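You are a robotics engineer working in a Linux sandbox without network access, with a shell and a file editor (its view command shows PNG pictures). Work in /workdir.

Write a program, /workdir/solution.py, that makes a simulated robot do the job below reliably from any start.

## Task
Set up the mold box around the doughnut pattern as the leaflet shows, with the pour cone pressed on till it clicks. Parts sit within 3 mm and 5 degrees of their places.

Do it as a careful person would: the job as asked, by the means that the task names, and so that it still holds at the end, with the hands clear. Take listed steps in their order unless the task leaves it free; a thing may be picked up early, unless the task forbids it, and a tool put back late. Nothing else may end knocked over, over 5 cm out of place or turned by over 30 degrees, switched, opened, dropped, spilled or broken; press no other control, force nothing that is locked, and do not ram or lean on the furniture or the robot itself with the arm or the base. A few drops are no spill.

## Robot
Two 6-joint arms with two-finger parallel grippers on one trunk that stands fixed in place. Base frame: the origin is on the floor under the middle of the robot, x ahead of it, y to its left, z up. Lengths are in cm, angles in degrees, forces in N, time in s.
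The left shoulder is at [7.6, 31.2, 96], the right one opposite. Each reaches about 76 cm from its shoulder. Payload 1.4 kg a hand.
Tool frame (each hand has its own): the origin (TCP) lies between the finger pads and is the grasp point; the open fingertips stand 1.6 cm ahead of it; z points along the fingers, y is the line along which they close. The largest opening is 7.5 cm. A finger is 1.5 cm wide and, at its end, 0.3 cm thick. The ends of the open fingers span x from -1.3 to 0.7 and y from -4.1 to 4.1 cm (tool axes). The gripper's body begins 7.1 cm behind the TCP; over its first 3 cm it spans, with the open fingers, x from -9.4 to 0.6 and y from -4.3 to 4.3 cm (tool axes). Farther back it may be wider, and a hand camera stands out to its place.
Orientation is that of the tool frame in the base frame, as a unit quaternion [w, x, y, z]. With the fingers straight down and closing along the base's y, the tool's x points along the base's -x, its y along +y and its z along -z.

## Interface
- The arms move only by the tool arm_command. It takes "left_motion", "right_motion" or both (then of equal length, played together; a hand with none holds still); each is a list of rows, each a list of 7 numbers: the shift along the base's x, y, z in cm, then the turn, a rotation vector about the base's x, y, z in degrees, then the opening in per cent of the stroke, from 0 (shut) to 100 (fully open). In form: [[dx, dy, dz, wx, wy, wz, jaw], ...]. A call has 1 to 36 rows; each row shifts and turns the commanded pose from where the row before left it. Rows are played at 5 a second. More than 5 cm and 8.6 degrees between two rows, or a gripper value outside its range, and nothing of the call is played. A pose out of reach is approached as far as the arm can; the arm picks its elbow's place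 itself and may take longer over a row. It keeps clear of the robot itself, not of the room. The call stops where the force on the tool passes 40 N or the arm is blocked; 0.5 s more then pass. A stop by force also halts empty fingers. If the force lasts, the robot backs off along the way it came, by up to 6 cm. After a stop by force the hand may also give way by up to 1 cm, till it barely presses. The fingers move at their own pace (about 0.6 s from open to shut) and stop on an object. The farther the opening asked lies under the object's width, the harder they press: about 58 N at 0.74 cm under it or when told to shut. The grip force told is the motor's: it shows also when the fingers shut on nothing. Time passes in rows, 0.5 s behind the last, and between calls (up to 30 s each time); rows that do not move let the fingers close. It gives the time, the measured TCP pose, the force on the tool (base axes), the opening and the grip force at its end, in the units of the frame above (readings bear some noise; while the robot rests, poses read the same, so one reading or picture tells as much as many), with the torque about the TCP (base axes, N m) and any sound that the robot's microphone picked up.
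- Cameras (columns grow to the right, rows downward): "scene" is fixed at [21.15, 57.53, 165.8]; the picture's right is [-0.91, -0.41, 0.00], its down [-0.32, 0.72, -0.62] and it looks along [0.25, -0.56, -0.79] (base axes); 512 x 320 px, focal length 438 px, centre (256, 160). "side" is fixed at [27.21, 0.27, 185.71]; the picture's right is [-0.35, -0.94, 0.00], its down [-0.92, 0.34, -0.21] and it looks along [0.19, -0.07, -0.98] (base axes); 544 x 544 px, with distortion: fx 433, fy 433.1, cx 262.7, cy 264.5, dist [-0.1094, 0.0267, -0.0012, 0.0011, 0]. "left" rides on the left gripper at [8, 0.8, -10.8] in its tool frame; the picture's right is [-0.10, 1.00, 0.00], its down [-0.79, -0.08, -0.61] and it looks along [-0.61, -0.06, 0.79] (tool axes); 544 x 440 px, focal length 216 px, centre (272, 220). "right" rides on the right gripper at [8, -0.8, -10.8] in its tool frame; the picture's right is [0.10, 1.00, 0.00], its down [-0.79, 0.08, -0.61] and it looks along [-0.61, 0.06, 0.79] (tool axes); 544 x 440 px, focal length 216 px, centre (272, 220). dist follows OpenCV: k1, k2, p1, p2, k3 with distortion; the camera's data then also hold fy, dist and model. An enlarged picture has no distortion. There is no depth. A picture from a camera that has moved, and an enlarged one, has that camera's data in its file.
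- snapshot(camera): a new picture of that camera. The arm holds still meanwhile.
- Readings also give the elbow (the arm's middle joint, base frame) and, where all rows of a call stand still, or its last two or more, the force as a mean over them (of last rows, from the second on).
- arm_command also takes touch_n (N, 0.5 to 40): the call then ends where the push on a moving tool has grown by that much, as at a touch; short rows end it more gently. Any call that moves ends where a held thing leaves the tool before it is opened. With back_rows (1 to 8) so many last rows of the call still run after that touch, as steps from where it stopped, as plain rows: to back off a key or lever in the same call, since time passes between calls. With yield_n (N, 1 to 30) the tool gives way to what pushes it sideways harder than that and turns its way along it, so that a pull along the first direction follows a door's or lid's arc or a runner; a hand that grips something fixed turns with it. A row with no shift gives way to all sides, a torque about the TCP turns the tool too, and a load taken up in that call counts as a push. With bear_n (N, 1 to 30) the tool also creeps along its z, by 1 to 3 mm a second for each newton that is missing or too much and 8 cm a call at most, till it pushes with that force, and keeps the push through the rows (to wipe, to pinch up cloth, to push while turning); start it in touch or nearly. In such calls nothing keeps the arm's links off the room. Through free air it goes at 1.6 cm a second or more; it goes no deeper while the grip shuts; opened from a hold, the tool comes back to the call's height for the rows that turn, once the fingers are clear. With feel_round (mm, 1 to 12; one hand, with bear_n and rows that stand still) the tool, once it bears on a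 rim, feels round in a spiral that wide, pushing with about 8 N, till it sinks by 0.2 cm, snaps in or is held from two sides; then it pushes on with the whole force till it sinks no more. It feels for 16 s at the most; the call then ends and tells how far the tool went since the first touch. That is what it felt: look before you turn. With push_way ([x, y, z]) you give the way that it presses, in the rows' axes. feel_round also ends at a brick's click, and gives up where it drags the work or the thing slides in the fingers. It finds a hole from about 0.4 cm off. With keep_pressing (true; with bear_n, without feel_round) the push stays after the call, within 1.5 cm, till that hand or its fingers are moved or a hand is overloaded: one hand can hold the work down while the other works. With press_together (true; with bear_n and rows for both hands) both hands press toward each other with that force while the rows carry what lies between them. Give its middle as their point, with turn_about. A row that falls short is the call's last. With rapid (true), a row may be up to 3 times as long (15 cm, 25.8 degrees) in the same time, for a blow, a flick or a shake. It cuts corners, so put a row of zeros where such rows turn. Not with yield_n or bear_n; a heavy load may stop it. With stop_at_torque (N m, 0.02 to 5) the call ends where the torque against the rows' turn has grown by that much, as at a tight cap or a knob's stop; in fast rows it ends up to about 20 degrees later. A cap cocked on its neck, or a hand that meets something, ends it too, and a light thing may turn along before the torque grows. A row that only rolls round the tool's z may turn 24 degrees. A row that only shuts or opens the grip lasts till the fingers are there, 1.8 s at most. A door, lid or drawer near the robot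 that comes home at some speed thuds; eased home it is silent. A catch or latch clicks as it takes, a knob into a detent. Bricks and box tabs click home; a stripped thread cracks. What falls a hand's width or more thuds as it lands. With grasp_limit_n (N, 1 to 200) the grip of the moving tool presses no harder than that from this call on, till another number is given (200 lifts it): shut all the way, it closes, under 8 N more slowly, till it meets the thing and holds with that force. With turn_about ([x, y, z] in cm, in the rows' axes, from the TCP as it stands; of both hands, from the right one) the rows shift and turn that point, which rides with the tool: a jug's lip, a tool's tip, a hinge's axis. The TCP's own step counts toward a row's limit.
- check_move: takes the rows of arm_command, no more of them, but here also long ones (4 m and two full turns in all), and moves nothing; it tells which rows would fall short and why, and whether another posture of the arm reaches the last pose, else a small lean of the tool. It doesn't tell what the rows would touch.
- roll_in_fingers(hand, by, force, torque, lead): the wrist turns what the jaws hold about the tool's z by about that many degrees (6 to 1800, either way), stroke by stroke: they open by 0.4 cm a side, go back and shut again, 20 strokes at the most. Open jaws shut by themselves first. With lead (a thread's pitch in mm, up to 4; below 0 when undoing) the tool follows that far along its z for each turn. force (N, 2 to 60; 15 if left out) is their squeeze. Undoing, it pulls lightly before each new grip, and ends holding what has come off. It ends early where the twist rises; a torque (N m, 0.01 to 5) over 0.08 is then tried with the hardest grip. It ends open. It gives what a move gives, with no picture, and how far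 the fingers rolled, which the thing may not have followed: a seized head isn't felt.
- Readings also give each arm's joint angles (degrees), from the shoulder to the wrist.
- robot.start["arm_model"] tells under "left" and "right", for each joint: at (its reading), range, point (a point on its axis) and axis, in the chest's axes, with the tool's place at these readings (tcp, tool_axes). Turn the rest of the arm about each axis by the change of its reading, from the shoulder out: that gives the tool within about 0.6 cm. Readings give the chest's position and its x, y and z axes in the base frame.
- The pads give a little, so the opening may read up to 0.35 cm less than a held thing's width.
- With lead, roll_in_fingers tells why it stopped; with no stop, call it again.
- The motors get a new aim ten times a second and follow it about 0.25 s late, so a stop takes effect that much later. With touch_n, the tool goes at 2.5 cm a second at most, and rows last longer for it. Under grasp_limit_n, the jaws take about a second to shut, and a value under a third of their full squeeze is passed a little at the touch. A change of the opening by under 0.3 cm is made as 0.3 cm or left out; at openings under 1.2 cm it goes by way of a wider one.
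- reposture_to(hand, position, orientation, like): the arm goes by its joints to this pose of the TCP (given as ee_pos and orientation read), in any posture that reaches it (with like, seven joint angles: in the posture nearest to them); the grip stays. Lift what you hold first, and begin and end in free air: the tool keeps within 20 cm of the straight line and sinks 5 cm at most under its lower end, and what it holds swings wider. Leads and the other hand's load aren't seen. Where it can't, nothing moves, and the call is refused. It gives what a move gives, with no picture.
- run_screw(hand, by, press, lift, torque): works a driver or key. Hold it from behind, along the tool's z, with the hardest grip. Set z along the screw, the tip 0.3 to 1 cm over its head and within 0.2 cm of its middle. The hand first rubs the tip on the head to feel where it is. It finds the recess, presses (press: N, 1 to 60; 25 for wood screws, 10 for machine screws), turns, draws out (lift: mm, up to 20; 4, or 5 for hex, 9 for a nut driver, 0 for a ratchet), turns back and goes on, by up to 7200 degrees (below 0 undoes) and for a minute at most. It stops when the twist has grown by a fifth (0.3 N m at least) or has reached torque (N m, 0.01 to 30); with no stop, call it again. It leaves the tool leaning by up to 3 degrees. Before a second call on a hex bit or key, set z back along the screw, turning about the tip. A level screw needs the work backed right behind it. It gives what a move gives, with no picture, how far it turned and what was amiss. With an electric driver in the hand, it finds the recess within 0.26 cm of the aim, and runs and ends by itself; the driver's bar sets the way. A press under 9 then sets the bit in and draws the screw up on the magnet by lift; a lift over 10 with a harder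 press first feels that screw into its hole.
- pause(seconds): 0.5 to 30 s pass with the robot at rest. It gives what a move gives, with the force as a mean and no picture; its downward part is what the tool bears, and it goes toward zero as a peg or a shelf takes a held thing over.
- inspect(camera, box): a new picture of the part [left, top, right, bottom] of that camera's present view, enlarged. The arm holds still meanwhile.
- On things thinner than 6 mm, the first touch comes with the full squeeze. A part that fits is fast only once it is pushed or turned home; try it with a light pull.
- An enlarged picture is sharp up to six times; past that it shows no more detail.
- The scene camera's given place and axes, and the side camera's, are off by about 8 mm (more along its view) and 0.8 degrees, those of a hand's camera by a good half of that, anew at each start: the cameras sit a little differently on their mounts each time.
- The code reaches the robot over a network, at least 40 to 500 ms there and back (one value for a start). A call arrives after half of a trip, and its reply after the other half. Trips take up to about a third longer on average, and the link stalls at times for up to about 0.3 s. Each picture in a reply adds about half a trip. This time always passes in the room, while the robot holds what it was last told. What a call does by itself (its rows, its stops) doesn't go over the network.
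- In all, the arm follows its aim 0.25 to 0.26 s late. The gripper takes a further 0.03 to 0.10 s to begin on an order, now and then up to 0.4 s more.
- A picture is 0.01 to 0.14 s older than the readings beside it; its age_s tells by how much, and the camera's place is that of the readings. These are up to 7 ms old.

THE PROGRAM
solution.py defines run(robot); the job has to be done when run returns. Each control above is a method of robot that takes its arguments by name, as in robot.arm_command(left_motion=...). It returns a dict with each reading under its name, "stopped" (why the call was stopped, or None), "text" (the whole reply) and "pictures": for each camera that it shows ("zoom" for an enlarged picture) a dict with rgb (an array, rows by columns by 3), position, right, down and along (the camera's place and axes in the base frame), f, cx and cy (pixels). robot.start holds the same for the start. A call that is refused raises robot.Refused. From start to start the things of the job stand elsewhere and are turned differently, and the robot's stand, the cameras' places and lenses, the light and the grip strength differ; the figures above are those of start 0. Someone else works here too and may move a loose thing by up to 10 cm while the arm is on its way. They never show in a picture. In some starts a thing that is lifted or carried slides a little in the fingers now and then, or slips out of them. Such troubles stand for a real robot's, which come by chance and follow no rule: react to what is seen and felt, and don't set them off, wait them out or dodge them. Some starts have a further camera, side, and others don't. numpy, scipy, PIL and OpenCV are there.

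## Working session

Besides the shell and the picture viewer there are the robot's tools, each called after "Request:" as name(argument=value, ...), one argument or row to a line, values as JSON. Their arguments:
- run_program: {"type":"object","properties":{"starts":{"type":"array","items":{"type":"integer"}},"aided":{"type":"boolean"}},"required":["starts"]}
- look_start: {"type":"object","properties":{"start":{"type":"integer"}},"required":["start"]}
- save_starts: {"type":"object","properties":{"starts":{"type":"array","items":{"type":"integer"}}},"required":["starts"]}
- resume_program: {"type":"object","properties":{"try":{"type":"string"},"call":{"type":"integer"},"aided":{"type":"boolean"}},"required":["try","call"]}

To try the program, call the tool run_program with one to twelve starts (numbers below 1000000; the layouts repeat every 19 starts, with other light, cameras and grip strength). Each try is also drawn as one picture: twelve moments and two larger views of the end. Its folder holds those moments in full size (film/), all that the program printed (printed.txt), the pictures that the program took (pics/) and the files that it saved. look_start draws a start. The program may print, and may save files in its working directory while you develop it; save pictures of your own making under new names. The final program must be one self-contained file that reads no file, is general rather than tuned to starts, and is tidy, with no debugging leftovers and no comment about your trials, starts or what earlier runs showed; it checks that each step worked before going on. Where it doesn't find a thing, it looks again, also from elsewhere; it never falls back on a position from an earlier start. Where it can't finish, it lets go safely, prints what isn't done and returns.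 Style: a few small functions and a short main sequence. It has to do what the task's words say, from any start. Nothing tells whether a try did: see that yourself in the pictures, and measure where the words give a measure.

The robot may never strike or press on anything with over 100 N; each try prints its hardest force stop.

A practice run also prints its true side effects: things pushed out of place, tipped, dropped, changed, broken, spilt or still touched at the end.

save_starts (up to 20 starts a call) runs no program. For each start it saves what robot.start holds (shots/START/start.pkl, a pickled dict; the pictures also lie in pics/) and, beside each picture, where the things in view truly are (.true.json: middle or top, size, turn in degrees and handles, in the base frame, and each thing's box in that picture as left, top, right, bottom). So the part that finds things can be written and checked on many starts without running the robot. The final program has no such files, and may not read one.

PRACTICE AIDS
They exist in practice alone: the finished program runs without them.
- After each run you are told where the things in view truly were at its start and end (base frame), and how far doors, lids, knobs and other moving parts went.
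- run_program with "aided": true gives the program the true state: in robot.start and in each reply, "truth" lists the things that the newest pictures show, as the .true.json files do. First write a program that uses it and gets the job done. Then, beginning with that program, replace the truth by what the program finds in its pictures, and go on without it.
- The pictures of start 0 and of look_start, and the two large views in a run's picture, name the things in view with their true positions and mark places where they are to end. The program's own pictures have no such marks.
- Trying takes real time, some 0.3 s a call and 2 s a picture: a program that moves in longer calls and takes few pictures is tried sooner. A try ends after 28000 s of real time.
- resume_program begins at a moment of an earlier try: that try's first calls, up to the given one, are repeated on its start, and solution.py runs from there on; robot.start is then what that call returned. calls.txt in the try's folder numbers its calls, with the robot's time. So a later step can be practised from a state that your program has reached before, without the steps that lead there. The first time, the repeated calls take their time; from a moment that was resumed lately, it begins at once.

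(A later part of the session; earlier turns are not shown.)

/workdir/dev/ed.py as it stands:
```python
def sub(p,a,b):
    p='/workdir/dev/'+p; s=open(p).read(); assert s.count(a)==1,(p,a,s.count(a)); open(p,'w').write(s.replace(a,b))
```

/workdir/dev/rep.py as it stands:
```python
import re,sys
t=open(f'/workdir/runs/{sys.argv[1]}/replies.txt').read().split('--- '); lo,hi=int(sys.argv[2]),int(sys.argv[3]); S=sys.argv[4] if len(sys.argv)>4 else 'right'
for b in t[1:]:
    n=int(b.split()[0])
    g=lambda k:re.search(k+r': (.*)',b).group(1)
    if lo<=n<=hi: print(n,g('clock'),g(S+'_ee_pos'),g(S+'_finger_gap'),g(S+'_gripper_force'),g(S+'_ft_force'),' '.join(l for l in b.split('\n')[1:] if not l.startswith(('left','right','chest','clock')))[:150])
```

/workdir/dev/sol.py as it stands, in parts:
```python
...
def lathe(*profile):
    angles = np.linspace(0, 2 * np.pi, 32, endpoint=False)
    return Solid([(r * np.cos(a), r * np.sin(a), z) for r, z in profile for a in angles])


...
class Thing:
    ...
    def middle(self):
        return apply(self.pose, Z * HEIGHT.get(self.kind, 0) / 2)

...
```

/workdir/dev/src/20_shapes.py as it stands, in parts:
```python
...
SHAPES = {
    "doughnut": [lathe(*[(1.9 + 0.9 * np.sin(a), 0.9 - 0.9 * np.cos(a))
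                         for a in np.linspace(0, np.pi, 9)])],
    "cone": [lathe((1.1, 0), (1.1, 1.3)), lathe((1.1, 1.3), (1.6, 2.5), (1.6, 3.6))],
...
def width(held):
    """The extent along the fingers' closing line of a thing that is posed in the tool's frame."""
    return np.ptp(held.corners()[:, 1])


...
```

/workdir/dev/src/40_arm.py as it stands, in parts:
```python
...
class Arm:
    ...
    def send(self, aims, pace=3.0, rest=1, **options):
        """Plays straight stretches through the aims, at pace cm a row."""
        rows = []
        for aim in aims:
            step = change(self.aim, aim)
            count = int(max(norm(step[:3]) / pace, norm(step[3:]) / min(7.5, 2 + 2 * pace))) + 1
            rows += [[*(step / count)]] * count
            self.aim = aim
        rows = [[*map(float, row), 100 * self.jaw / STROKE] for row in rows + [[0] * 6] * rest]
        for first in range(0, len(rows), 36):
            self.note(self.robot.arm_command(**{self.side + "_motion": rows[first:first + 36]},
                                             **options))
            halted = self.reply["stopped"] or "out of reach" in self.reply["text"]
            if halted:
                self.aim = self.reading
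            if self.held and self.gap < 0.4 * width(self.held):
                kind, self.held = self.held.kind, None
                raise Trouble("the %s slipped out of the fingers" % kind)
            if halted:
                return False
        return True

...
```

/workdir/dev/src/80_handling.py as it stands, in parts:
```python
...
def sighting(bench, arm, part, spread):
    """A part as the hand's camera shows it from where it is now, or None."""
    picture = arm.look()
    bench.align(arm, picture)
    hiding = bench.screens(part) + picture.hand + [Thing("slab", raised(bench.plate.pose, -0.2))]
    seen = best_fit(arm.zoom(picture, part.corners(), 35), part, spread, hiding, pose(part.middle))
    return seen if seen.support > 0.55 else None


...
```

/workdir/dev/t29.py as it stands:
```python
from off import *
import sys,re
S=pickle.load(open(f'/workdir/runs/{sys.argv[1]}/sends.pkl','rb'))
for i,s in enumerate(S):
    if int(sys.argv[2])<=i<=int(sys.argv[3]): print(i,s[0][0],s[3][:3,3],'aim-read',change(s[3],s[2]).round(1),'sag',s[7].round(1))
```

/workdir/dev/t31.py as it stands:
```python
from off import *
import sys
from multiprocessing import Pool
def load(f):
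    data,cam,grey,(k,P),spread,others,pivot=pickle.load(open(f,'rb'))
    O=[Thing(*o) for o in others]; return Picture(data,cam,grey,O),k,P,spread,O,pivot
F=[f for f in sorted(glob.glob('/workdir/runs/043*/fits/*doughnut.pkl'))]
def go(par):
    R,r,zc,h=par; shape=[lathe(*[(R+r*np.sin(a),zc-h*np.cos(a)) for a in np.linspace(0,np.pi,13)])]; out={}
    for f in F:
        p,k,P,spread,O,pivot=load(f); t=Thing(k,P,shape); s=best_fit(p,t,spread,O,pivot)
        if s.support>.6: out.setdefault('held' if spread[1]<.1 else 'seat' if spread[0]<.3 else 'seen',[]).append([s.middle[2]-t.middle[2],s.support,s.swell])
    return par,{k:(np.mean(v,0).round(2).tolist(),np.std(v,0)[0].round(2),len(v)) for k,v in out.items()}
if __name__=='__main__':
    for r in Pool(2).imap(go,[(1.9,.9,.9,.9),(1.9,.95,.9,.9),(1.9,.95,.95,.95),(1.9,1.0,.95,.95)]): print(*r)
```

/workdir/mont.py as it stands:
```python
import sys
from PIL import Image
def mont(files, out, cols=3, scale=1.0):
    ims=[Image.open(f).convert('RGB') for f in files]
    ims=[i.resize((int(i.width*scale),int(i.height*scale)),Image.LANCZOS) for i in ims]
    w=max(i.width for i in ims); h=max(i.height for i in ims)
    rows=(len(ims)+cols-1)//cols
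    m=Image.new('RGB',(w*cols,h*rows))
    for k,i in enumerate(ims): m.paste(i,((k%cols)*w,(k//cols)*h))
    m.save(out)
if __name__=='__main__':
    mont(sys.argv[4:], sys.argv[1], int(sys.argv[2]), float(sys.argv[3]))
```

View /workdir/pics/m.png

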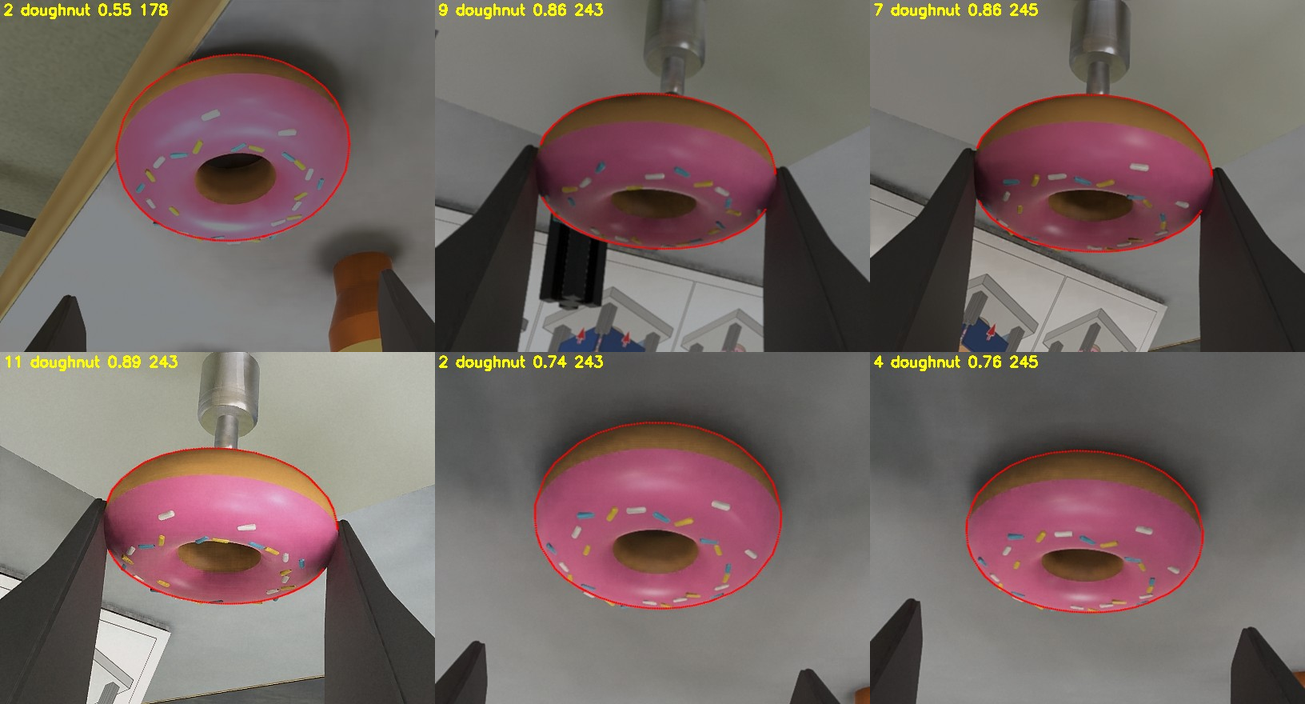

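```bash
cd /workdir/dev; export OMP_NUM_THREADS=1; python3 - <<'E'
from ed import sub
sub('t31.py',"R,r,zc,h=par; shape=[lathe(*[(R+r*np.sin(a),zc-h*np.cos(a)) for a in np.linspace(0,np.pi,13)])]","R,r,h=par; shape=[lathe(*[(R+(r if a<1.2 else h)*np.sin(a),.9-(r if a<1.2 else h)*np.cos(a)) for a in np.linspace(0,np.pi,13)])]")
sub('t31.py',"[(1.9,.9,.9,.9),(1.9,.95,.9,.9),(1.9,.95,.95,.95),(1.9,1.0,.95,.95)]","[(1.9,.9,.97),(1.9,.9,1.0),(1.9,.9,1.04),(1.9,.95,1.0)]")
sub('t31.py',"append([s.middle[2]-t.middle[2],s.support,s.swell])","append([s.middle[2]-t.middle[2],s.support,s.swell,norm(s.middle-p.eye)-norm(t.middle-p.eye)])")
E
python3 t31.py; python3 rep.py 043_start72 74 92 right | cut -c1-330; cd ../runs; ls 043_start72/pics | grep png | sed -n '22,44p' | tr '\n' ' '
```

```text
(1.9, 0.9, 0.97) {'seen': ([0.16, 0.71, 0.92, -0.12], np.float64(0.15), 24), 'held': ([-0.28, 0.77, -0.11, 0.33], np.float64(0.23), 11), 'seat': ([0.13, 0.68, 0.93, -0.1], np.float64(0.06), 10)}
(1.9, 0.9, 1.0) {'seen': ([0.11, 0.71, 0.39, -0.04], np.float64(0.12), 22), 'held': ([-0.35, 0.73, -0.33, 0.42], np.float64(0.25), 11), 'seat': ([0.09, 0.71, 0.15, -0.05], np.float64(0.06), 9)}
(1.9, 0.9, 1.04) {'seen': ([0.03, 0.72, -0.19, 0.06], np.float64(0.13), 19), 'held': ([-0.51, 0.71, -0.51, 0.72], np.float64(0.27), 11), 'seat': ([0.03, 0.7, -0.8, 0.03], np.float64(0.06), 9)}
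(1.9, 0.95, 1.0) {'seen': ([0.11, 0.74, 0.43, -0.04], np.float64(0.13), 26), 'held': ([-0.34, 0.84, -0.25, 0.45], np.float64(0.24), 11), 'seat': ([0.09, 0.69, 0.09, -0.05], np.float64(0.06), 10)}
75 218.9 [54.38, -23.93, 78.96] 7.5 0.0 [-0.1, 1.1, -0.2] 
76 220.3 [54.34, -23.98, 76.42] 7.5 0.1 [-2.0, -0.8, 1.7] 
77 222.9 [54.38, -23.89, 76.37] 7.5 0.0 [-0.5, 0.8, -0.5] 
78 225.8 [54.38, -23.94, 76.38] 5.53 7.3 [0.3, 0.0, -1.0] 
79 227.4 [54.17, -23.97, 78.64] 5.53 7.1 [0.0, 0.0, -1.3] 
80 231.3 [55.49, -6.96, 89.41] 2.7 0.1 [1.4, 0.0, 0.9] heard: thud stopped in row 11 (right hand): the held thing left the tool; the commanded pose is now the measured one 
81 232.9 [55.52, -7.06, 91.27] 0.0 0.0 [1.4, -0.4, -1.1] 
82 234.9 [55.58, -7.08, 91.33] 0.0 0.1 [-2.3, -1.4, -0.9] 
83 236.6 [55.46, -7.11, 91.15] 1.5 0.1 [1.8, 0.4, 0.4] 
84 238.2 [55.48, -7.13, 95.02] 1.5 0.1 [1.1, 0.2, -0.5] 
85 243.2 [27.77, -41.07, 100.83] 1.5 0.1 [1.6, -1.3, 0.8] 
86 247.8 [27.76, -41.06, 100.82] 1.5 0.0 [1.0, 0.1, 1.5] 
87 251.2 [27.76, -41.05, 100.82] 1.5 0.0 [1.4, -0.7, 1.1] 
88 254.6 [27.75, -41.05, 100.82] 1.5 0.0 [0.6, -0.4, 0.0] 
91 258.0 [27.75, -41.05, 100.82] 1.5 0.1 [1.7, -0.3, 0.8] 
92 261.4 [27.75, -41.04, 100.82] 1.5 0.2 [0.9, 0.5, -0.1] 
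094_right.png 095_zoom.png 097_right.png 098_zoom.png 116_left.png 117_zoom.png 122_left.png 126_left.png 132_left.png 138_left.png 144_left.png 149_left.png 153_left.png 159_right.png 160_zoom.png 166_right.png 170_right.png 173_right.png 177_right.png 180_right.png 186_right.png 193_left.png 194_zoom.png 
```

```bash
cd /workdir/dev; export OMP_NUM_THREADS=1; ls ../runs/043_start70/ck_s* ../runs/043_start72/ck_s* ../runs/043_start63/ck_s* | tr '\n' ' '
```

```text
../runs/043_start63/ck_s190.pkl ../runs/043_start63/ck_s269.pkl ../runs/043_start63/ck_s81.pkl ../runs/043_start70/ck_s102.pkl ../runs/043_start70/ck_s180.pkl ../runs/043_start70/ck_s257.pkl ../runs/043_start72/ck_s151.pkl ../runs/043_start72/ck_s226.pkl ../runs/043_start72/ck_s85.pkl 
```

```bash
cd /workdir/dev; export OMP_NUM_THREADS=1; grep -n "raised(arm.trim" src_ctx4/*.py | head -3; python3 - <<'E'
from ed import sub
sub('src/20_shapes.py','(1.9 + 0.9 * np.sin(a), 0.9 - 0.9 * np.cos(a))','(1.9 + 0.98 * np.sin(a), 0.95 - 0.95 * np.cos(a))')
sub('src/20_shapes.py','np.linspace(0, np.pi, 9)','np.linspace(0, np.pi, 11)')
sub('src/40_arm.py','if self.held and self.gap < 0.4 * width(self.held):','if self.held and ("left the tool" in self.reply["text"] or self.gap < 0.4 * width(self.held)):')
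sub('src/80_handling.py','seen.support > 0.55 else None','seen.support > 0.45 else None')
E
./build.sh; V=1 python3 t25.py 043_start70:s102 043_start63:s190 043_start72:s85 | grep -v -E "^ +(post|cone|panel)"; cd ../runs;  python3 /workdir/mont.py /workdir/pics/m.png 3 0.8 043_start72/pics/{116,122,126}_left.png 043_start72/pics/{159,166,170}_right.png
```

```text
src_ctx4/80_handling.py:59:    arm.trim = raised(arm.trim, -step[2])
    doughnut [54.   3.8 74.9] 0 0.51
    doughnut [76.8 -7.2 74.9] 0 0.13
    doughnut [ 80.2 -15.8  74.9] 0 0.03
    doughnut [52.2 -0.8 74.9] 0 0.00
    doughnut [ 87.2 -22.5  74.9] 0 0.15
    doughnut [51.   3.8 77.1] 65 0.30
    doughnut [71.2 -8.6 80.1] 29 0.19
    doughnut [71.3 -8.5 80. ] 148 0.27
    doughnut [51.   3.8 77.1] 65 0.31
    doughnut [70.9 -8.6 80.2] 145 0.29
    doughnut [71.5 -8.4 79.8] 149 0.24
043_start70 46s [52.64  3.55 76.2 ] 1 [8, 8] 9 0 []
    doughnut [61.   2.2 74.9] 0 0.20
    doughnut [91.8 -2.  74.9] 0 0.01
    doughnut [58.8  6.5 74.9] 0 0.16
    doughnut [62.  -2.5 74.9] 0 0.05
    doughnut [58.6  2.  78.5] 136 0.31
    doughnut [58.7  2.  78.5] 136 0.30
    doughnut [58.7  2.1 78.5] 136 0.30
    doughnut [84.7 -4.8 79.9] 153 0.24
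    doughnut [58.7  2.  78.4] 44 0.30
    doughnut [84.6 -4.7 80. ] 21 0.21
043_start63 50s [58.15  0.96 76.2 ] 5 [6, 8] 9 0 []
    doughnut [86.  -5.2 74.9] 0 0.11
    doughnut [82.8  3.2 74.9] 0 0.03
    doughnut [82.5 -2.  74.9] 0 0.01
    doughnut [87.5  3.8 74.9] 0 0.28
    doughnut [76.7  0.3 80. ] 35 0.27
    doughnut [87.1  3.8 74.9] 0 0.21
    doughnut [76.7  0.3 79.9] 149 0.22
043_start72 36s [52.24 11.11 76.2 ] 2 [8, 7] 9 0 []
```

View /workdir/pics/m.png

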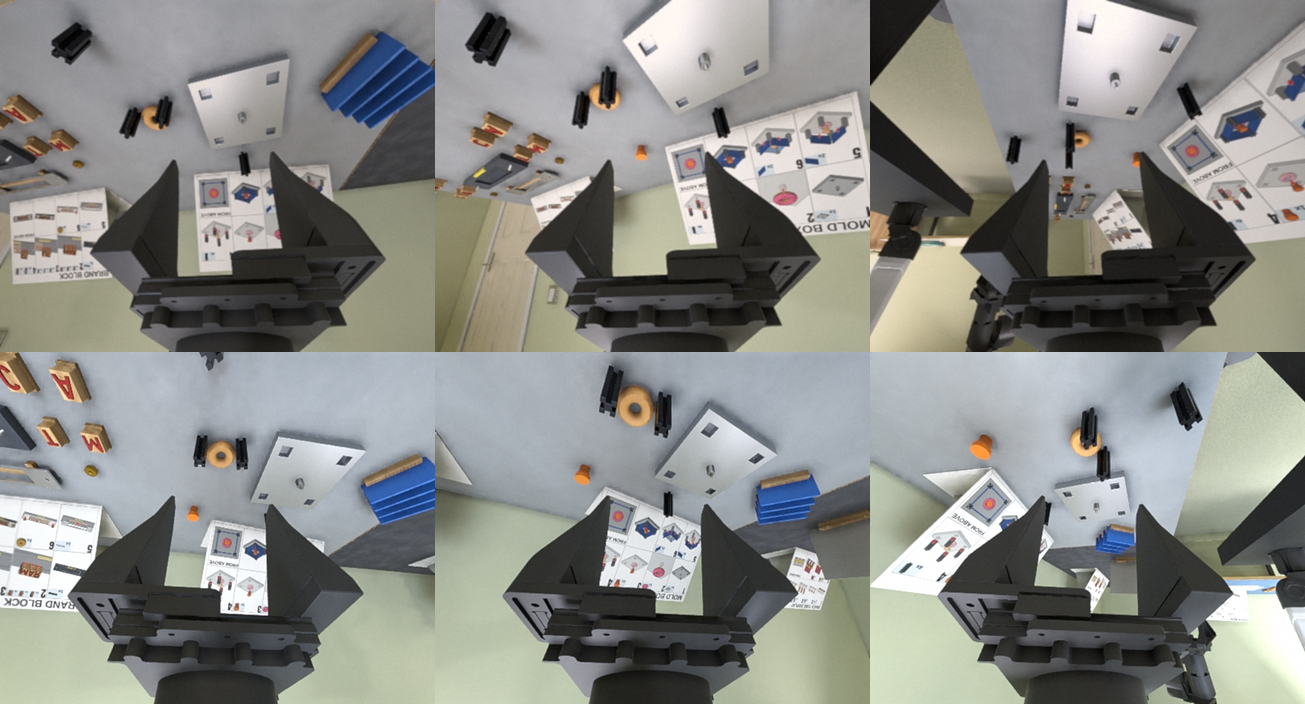

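```bash
cd /workdir/runs; echo == 73; grep -A14 " panel " 043_start73/log.txt | cut -c1-160; echo == 57; grep -B4 -A1 TROUBLE 043_start57/log.txt | cut -c1-160;  echo == 64; grep -B4 -A2 TROUBLE 043_start64/log.txt | cut -c1-160; echo == 75;  grep -B1 -A22 "stopped in row" 043_start75/replies.txt | grep -E "^---|stopped"; grep -E "^#|entered" 043_start75/log.txt | cut -c1-90; grep -h "align set_in.*False\|align take_aim.*False" 043*/log.txt | sort | uniq -c
```

```text
== 73
#334 panel l2.4 t40 a-1 h14>-87 [53. 29.]>[52.  3.]
    align sighting 0.3 False
  seen (array([ 0.13, -0.39, -0.03]), '0.90')
    align sighting 0.3 False
  seen (array([0.04, 0.05, 0.05]), '0.92')
    align set_in 0.3 [-0.1  0.2 -0.1  0.2  0.   0.2]
    align take_aim 0.12 [-0.1 -0.  -0.1  0.   0.  -0. ]
  entered [-0.39 -0.38  4.82] True
  seated None
TROUBLE 369 the panel is not in its seat
survey 3 6 []
#450 panel l4.2 t40 a-1 h14>-87 [54. 25.]>[53.  3.]
    align sighting 0.3 False
  seen (array([ 0.17,  0.  , -0.18]), '0.96')
    align sighting 0.3 False
  seen (array([ 0.08,  0.02, -0.01]), '0.95')
    align set_in 0.3 [-0.1  0.3 -0.1  0.4 -0.   0.3]
    align take_aim 0.12 False
    align take_aim 0.4 [-0.3 -0.2 -0.2 -0.1 -0.   0.4]
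  entered [-0.31 -0.15  4.56] True
  seated (array([1.27, 0.12, 0.12]), '0.74')
TROUBLE 486 the panel is not in its seat
== 57
  seated (array([-0.01,  0.  , -0.05]), '0.64')
#214 post r5.4 t55 a-1 h49>20 [66.  5.]>[ 56. -12.] RELAY
  seen (array([-0.22, -0.4 ,  0.05]), '0.82')
  seen (array([0.01, 0.04, 0.04]), '0.76')
TROUBLE 226 the grasp missed the post
survey 5 5 []
#310 post l6.0 t55 a-1 h-40>-20 [65.  5.]>[48. 19.] RELAY
  seen (array([0.18, 0.2 , 0.13]), '0.80')
  seen (array([ 0.03, -0.03,  0.02]), '0.96')
TROUBLE 322 the grasp missed the post
survey 5 5 []
== 64
    align sighting 0.3 False
  seen (array([ 0.04, -0.33,  0.57]), '0.65')
    align sighting 0.3 False
  seen None
TROUBLE 134 the post is not where it was
survey 8 2 []
#215 post l1.0 t35 a0 h-97>-1 [ 41. -13.]>[54. 11.]
    align sighting 0.3 False
  seen None
TROUBLE 219 the post is not where it was
survey 8 2 []
#299 post l1.3 t25 a0 h-93>-2 [ 40. -13.]>[55. 10.]
== 75
stopped in row 11 (left hand): the force on the tool passed its limit at 40 N (the readings are from after the stop); the commanded pose is now the measured one
--- 249 arm_command
#67 doughnut r1.1 t25 a-0 h1>17 [ 55. -26.]>[ 60. -11.]
  entered [-0.31  0.01  0.58] True
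#97 cone r0.2 t25 a-0 h-15>17 [ 55. -39.]>[ 60. -11.]
  entered [ 0.29 -0.    0.95] False
  entered [ 0.34 -0.1   0.9 ] False
  entered [-0.19 -0.    0.26] True
#146 post r0.2 t50 a0 h5>2 [ 69. -38.]>[ 66. -16.]
  entered [-0.09 -0.32  0.1 ] True
#176 post r0.8 t50 a0 h19>2 [ 43. -16.]>[66. -4.]
  entered [-0.05 -0.27  0.13] True
#206 post r0.3 t50 a0 h-31>2 [ 46. -38.]>[ 54. -17.]
  entered [-0.12  0.1   0.49] True
#238 post l2.9 t35 a0 h-25>2 [66.  4.]>[54. -5.]
  entered [0.23 0.39 0.46] True
#272 panel r8.5 t55 a0 h8>92 [56. 12.]>[ 66. -10.] L12
  entered [-0.05  0.29  4.76] True
#303 panel r1.7 t45 a0 h8>2 [57.  8.]>[ 60. -17.]
  entered [-0.51 -0.12  4.41] True
#336 panel l1.1 t40 a0 h8>2 [56. 15.]>[60. -5.]
  entered [-0.3   0.11  4.83] True
#372 panel r1.3 t40 a0 h8>92 [57.  5.]>[ 54. -11.]
  entered [-0.37  0.21  4.75] True
      1     align take_aim 0.12 False
```

```bash
cd /workdir/dev; python3 rep.py 043_start73 350 369 left | cut -c1-120; echo; python3 rep.py 043_start57 222 227 right | cut -c1-200; python3 rep.py 043_start57 319 323 left | cut -c1-200; echo; python3 rep.py 043_start75 244 250 left | cut -c1-140; cd ../runs; ls 043_start73/fits/*panel.jpg | xargs -n1 basename | tr '\n' ' '; ls 043_start64/fits/*post.jpg | head -4 | xargs -n1 basename | tr '\n' ' '; ls 043_start57/fits/*post.jpg | xargs -n1 basename | tr '\n' ' '
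```

```text
350 970.4 [52.18, 4.19, 90.65] 0.41 51.8 [1.3, -0.7, 0.4] 
352 972.4 [52.78, 2.02, 86.73] 0.41 52.1 [0.5, 0.2, 0.8] 
353 976.0 [52.88, 1.97, 86.57] 0.41 52.3 [-1.9, 0.0, 0.4] 
354 979.6 [52.84, 1.76, 86.7] 0.41 52.5 [0.2, -0.8, -0.2] 
355 983.2 [52.86, 1.76, 86.82] 0.41 51.7 [2.6, -0.3, -1.4] 
358 985.5 [52.97, 2.06, 85.84] 0.41 52.1 [1.8, -0.3, -0.1] 
359 989.2 [52.92, 2.21, 85.4] 0.41 52.0 [1.0, 0.5, -2.2] 
360 992.8 [53.06, 2.11, 85.81] 0.41 51.9 [1.8, -0.4, 0.4] 
361 996.4 [53.08, 2.25, 85.73] 0.41 52.0 [-2.4, 0.3, 0.1] 
362 1004.6 [52.45, 2.27, 84.39] 0.41 52.3 [5.1, -3.0, -1.5] 
363 1009.8 [53.3, 2.66, 84.86] 0.41 52.2 [6.5, -1.8, 6.3] 
364 1012.4 [53.81, 1.71, 84.7] 0.41 52.3 [3.8, -1.6, 11.0] 
365 1014.6 [53.68, 1.6, 84.74] 0.41 51.8 [1.5, -1.2, 0.2] 
366 1016.0 [53.63, 1.62, 84.63] 1.91 0.0 [7.5, -2.7, -1.3] 
367 1018.0 [53.3, 1.67, 88.55] 1.91 0.1 [5.3, -2.2, 0.3] 

223 622.1 [65.71, 2.69, 84.78] 5.31 0.1 [2.2, 1.8, 0.4] 
224 624.0 [65.75, 2.72, 81.78] 5.31 0.1 [-2.7, -0.2, 0.8] 
225 626.9 [65.75, 2.74, 81.67] 5.31 0.0 [-3.6, -2.0, 0.6] 
226 628.7 [65.76, 2.73, 81.66] 2.62 58.6 [0.1, 0.6, -0.2] 
227 631.0 [65.75, 2.77, 81.67] 2.62 57.7 [-3.7, -1.0, 0.1] 
319 930.9 [66.25, 3.53, 82.8] 4.48 0.0 [3.3, -0.8, -1.4] 
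320 932.9 [66.26, 3.42, 80.05] 4.48 0.0 [-0.6, 1.2, 0.3] 
321 935.8 [66.36, 3.45, 79.98] 4.48 0.0 [-1.0, 0.1, -0.7] 
322 937.3 [66.31, 3.41, 79.9] 2.59 58.0 [-1.8, 0.0, 0.3] 
323 939.6 [66.25, 3.42, 79.9] 2.59 57.9 [0.5, -0.9, 0.2] 

244 654.3 [64.44, 3.84, 84.58] 4.6 0.1 [-5.3, 2.2, -0.3] 
245 658.0 [63.86, 3.96, 83.58] 4.6 0.1 [5.8, -2.3, -0.2] 
248 662.2 [63.27, 4.27, 82.51] 4.6 0.1 [-3.8, 1.6, -1.7] stops so far: 1, the hardest at 40 N stopped in row 11 (left hand): the force on th
249 665.9 [64.42, 3.58, 85.15] 4.6 0.0 [-31.2, 14.8, -6.1] stops so far: 1, the hardest at 40 N 
250 669.6 [64.47, 3.68, 85.49] 4.6 0.0 [5.8, -3.3, -0.8] stops so far: 1, the hardest at 40 N 
056_panel.jpg 058_panel.jpg 061_panel.jpg 063_panel.jpg 065_panel.jpg 067_panel.jpg 071_panel.jpg 072_panel.jpg 073_panel.jpg 074_panel.jpg 075_panel.jpg 077_panel.jpg 018_post.jpg 020_post.jpg 022_post.jpg 024_post.jpg 018_post.jpg 020_post.jpg 023_post.jpg 024_post.jpg 025_post.jpg 026_post.jpg 027_post.jpg 029_post.jpg 031_post.jpg 033_post.jpg 036_post.jpg 038_post.jpg 040_post.jpg 042_post.jpg 045_post.jpg 047_post.jpg 049_post.jpg 051_post.jpg 053_post.jpg 055_post.jpg 057_post.jpg 059_post.jpg 061_post.jpg 063_post.jpg 065_post.jpg 068_post.jpg 070_post.jpg 
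```

```bash
cd /workdir/runs; python3 /workdir/mont.py /workdir/pics/m.png 3 0.8 043_start73/fits/{061,063,077}_panel.jpg 043_start64/fits/{018,020,022}_post.jpg 043_start57/fits/{023,027,038}_post.jpg; grep -n -B3 -A3 "RELAY" 043_start57/log.txt | cut -c1-120 | tail -32
```

```text
33-    align take_aim 0.12 [ 0.1 -0.   0.   0.  -0.1 -0.1]
34-  entered [-0.23  0.17  0.37] True
35-  seated (array([-0.01,  0.  , -0.05]), '0.64')
36:#214 post r5.4 t55 a-1 h49>20 [66.  5.]>[ 56. -12.] RELAY
37-  seen (array([-0.22, -0.4 ,  0.05]), '0.82')
38-  seen (array([0.01, 0.04, 0.04]), '0.76')
39-TROUBLE 226 the grasp missed the post
40-survey 5 5 []
41:#310 post l6.0 t55 a-1 h-40>-20 [65.  5.]>[48. 19.] RELAY
42-  seen (array([0.18, 0.2 , 0.13]), '0.80')
43-  seen (array([ 0.03, -0.03,  0.02]), '0.96')
44-TROUBLE 322 the grasp missed the post
45-survey 5 5 []
46:#405 post r7.2 t60 a-1 h64>20 [66.  5.]>[ 56. -12.] RELAY
47-  seen (array([0.14, 0.07, 0.09]), '0.85')
48-  seen (array([-0.01,  0.04,  0.02]), '0.87')
49-    align take_aim 0.12 [ 0. -0. -0. -0. -0. -0.]
```

View /workdir/pics/m.png

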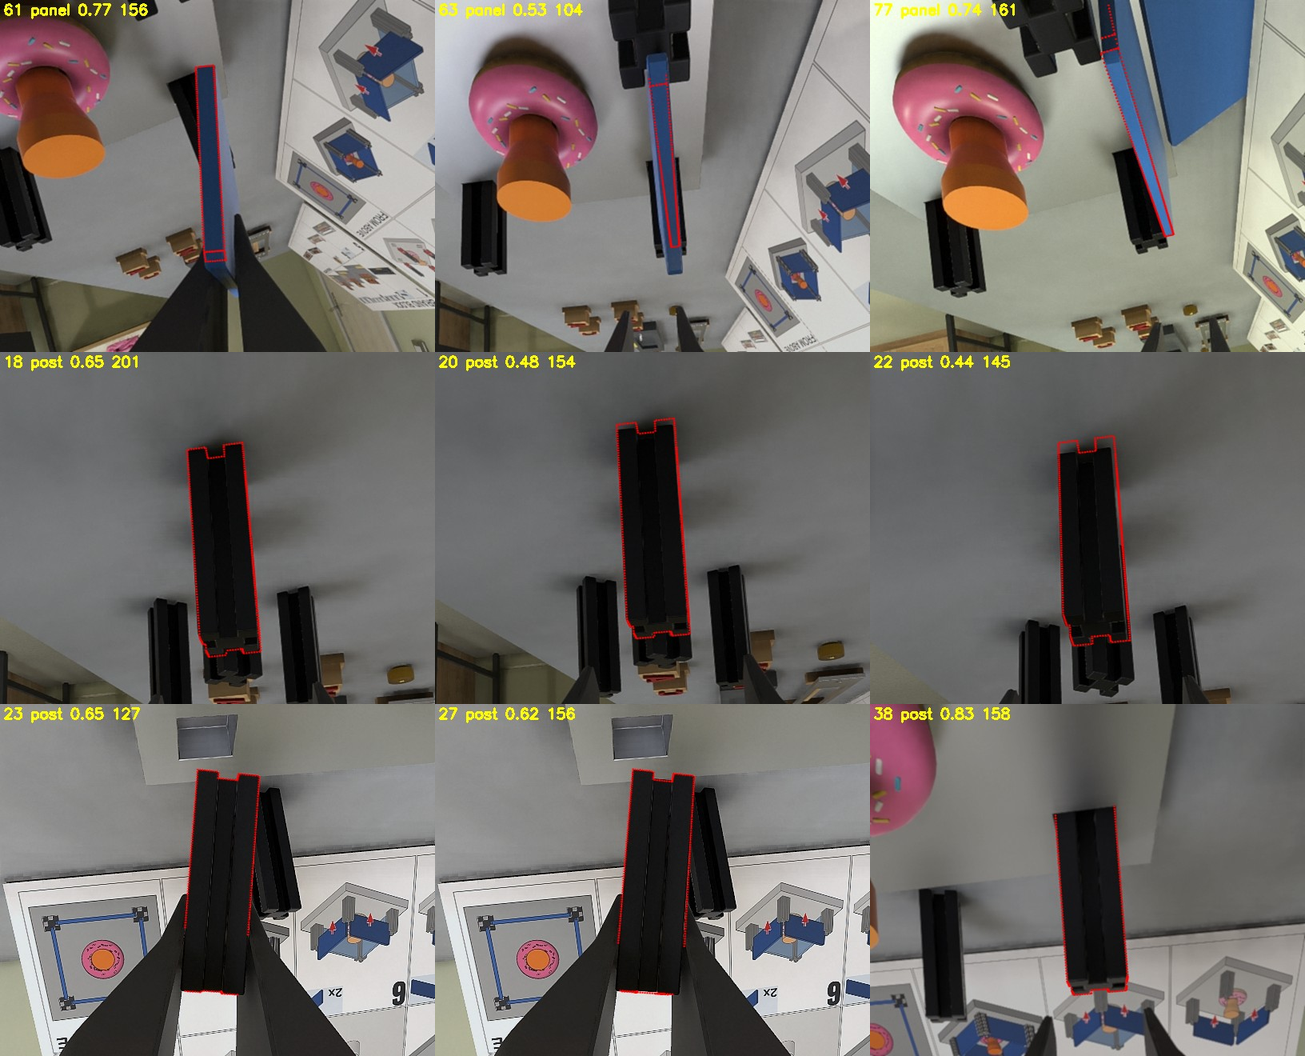

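```bash
cd /workdir/runs; grep -E "^---|left_joint" 043_start75/replies.txt | paste - - | awk '$2>=242 && $2<=254' | cut -c1-120; python3 ../dev/t29.py 043_start75 0 999 | grep -B3 -A5 "63.27"; python3 ../dev/rep.py 043_start73 464 486 left | cut -c1-100;  python3 /workdir/mont.py /workdir/pics/m.png 3 0.8 043_start73/fits/{068,069,070}_plate.jpg 043_start73/fits/{071,073,075}_panel.jpg
```

```text
--- 243 arm_command	left_joint angles: [24.3, 75.2, 0.0, 22.0, 44.9, 91.9, 5.9]
--- 244 arm_command	left_joint angles: [24.2, 73.7, 0.0, 24.1, 43.6, 91.8, 5.7]
--- 245 arm_command	left_joint angles: [24.3, 73.8, 0.0, 25.3, 43.9, 91.7, 5.7]
--- 248 arm_command	left_joint angles: [24.3, 76.2, 0.0, 21.8, 47.4, 92.1, 6.6]
--- 249 arm_command	left_joint angles: [24.5, 74.0, 0.0, 22.2, 44.8, 92.2, 6.5]
--- 250 arm_command	left_joint angles: [24.3, 72.4, 0.0, 24.8, 43.3, 92.1, 6.6]
--- 251 arm_command	left_joint angles: [24.4, 77.1, 0.0, 25.5, 37.2, 92.2, 6.7]
--- 252 arm_command	left_joint angles: [24.3, 77.0, 0.0, 26.4, 37.0, 92.2, 6.7]
--- 253 arm_command	left_joint angles: [24.4, 76.9, 0.0, 26.3, 37.1, 92.3, 6.7]
--- 254 arm_command	left_joint angles: [24.4, 75.4, 0.0, 23.2, 40.6, 92.3, 6.6]
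176 l [64.28  3.78 83.97] aim-read [-0.   0.   0.3 -0.2 -0.3 -0.2] sag [0. 0. 0. 0. 0. 0.]
177 l [64.44  3.84 84.58] aim-read [-0.2 -0.  -0.2  0.1  0.4 -0.1] sag [ 0.   0.1 -0.5  0.3  0.1  0.1]
178 l [63.86  3.96 83.58] aim-read [ 0.3 -0.2  0.5 -0.4 -0.7 -0.1] sag [-0.   0.6 -1.   0.8  0.1  0. ]
179 l [63.27  4.27 82.51] aim-read [0. 0. 0. 0. 0. 0.] sag [-0.   0.6 -1.4  0.5  0.1  0. ]
180 l [64.42  3.58 85.15] aim-read [ 0.2 -0.   0.7 -0.5 -0.8  0.1] sag [-0.1  0.1 -1.9  0.   0.   0. ]
181 l [64.47  3.68 85.49] aim-read [ 0.1  0.   0.1 -0.   0.   0.1] sag [ 0.   0.6 -2.4  0.5  0.1 -0.1]
182 l [65.36  3.21 81.25] aim-read [-0.3  0.2 -0.6  0.5  1.1  0.2] sag [ 0.   1.  -2.9  1.   0.  -0.1]
183 l [65.15  3.38 80.7 ] aim-read [-0.1  0.1 -0.   0.2  0.5  0.1] sag [ 0.   1.  -2.9  1.   0.  -0.1]
184 l [65.22  3.31 80.99] aim-read [-0.2  0.1 -0.3  0.3  0.8  0.1] sag [ 0.   1.  -2.9  1.   0.  -0.1]
464 1317.8 [56.16, 22.18, 77.72] 2.73 0.0 [1.5, -0.8, 0.4] 
465 1319.2 [56.16, 22.19, 77.71] 0.41 52.2 [0.2, -0.3, -0.6] 
466 1321.0 [56.49, 22.15, 80.18] 0.41 52.2 [1.2, -0.8, -2.7] 
467 1327.2 [52.31, 3.96, 90.91] 0.41 52.2 [0.5, 0.4, 1.1] 
469 1329.1 [52.68, 1.75, 86.7] 0.41 51.4 [1.5, 0.5, 0.3] 
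470 1332.7 [52.72, 1.73, 86.67] 0.41 51.8 [1.2, -0.1, 0.3] 
471 1336.3 [52.79, 1.6, 87.01] 0.41 52.1 [-3.4, 1.8, -0.3] 
472 1339.9 [52.65, 1.64, 86.79] 0.41 52.1 [2.1, -0.9, -0.2] 
475 1343.3 [52.76, 1.77, 85.86] 0.41 51.3 [-4.5, 1.5, 0.5] 
476 1346.9 [52.7, 1.89, 85.54] 0.41 51.4 [-0.5, -0.8, -0.1] 
477 1350.5 [52.75, 1.85, 85.7] 0.41 52.4 [0.0, -1.4, 0.5] 
478 1354.1 [52.75, 2.0, 85.5] 0.41 52.7 [-2.2, 0.8, -0.6] 
479 1362.1 [52.64, 1.74, 84.96] 0.41 52.2 [3.1, -0.4, 3.2] 
480 1367.3 [53.69, 2.33, 84.62] 0.41 52.2 [6.6, -2.7, 0.1] 
481 1369.9 [55.14, 1.29, 85.35] 0.41 52.1 [1.4, 1.1, 14.6] 
482 1372.1 [55.72, 1.1, 85.39] 0.41 51.7 [2.0, -0.4, -1.1] 
483 1373.5 [55.74, 1.07, 85.4] 1.91 0.1 [-0.4, 0.0, -0.9] 
484 1375.5 [55.82, 1.03, 89.4] 1.91 0.0 [-1.0, 1.1, -0.9] 
```

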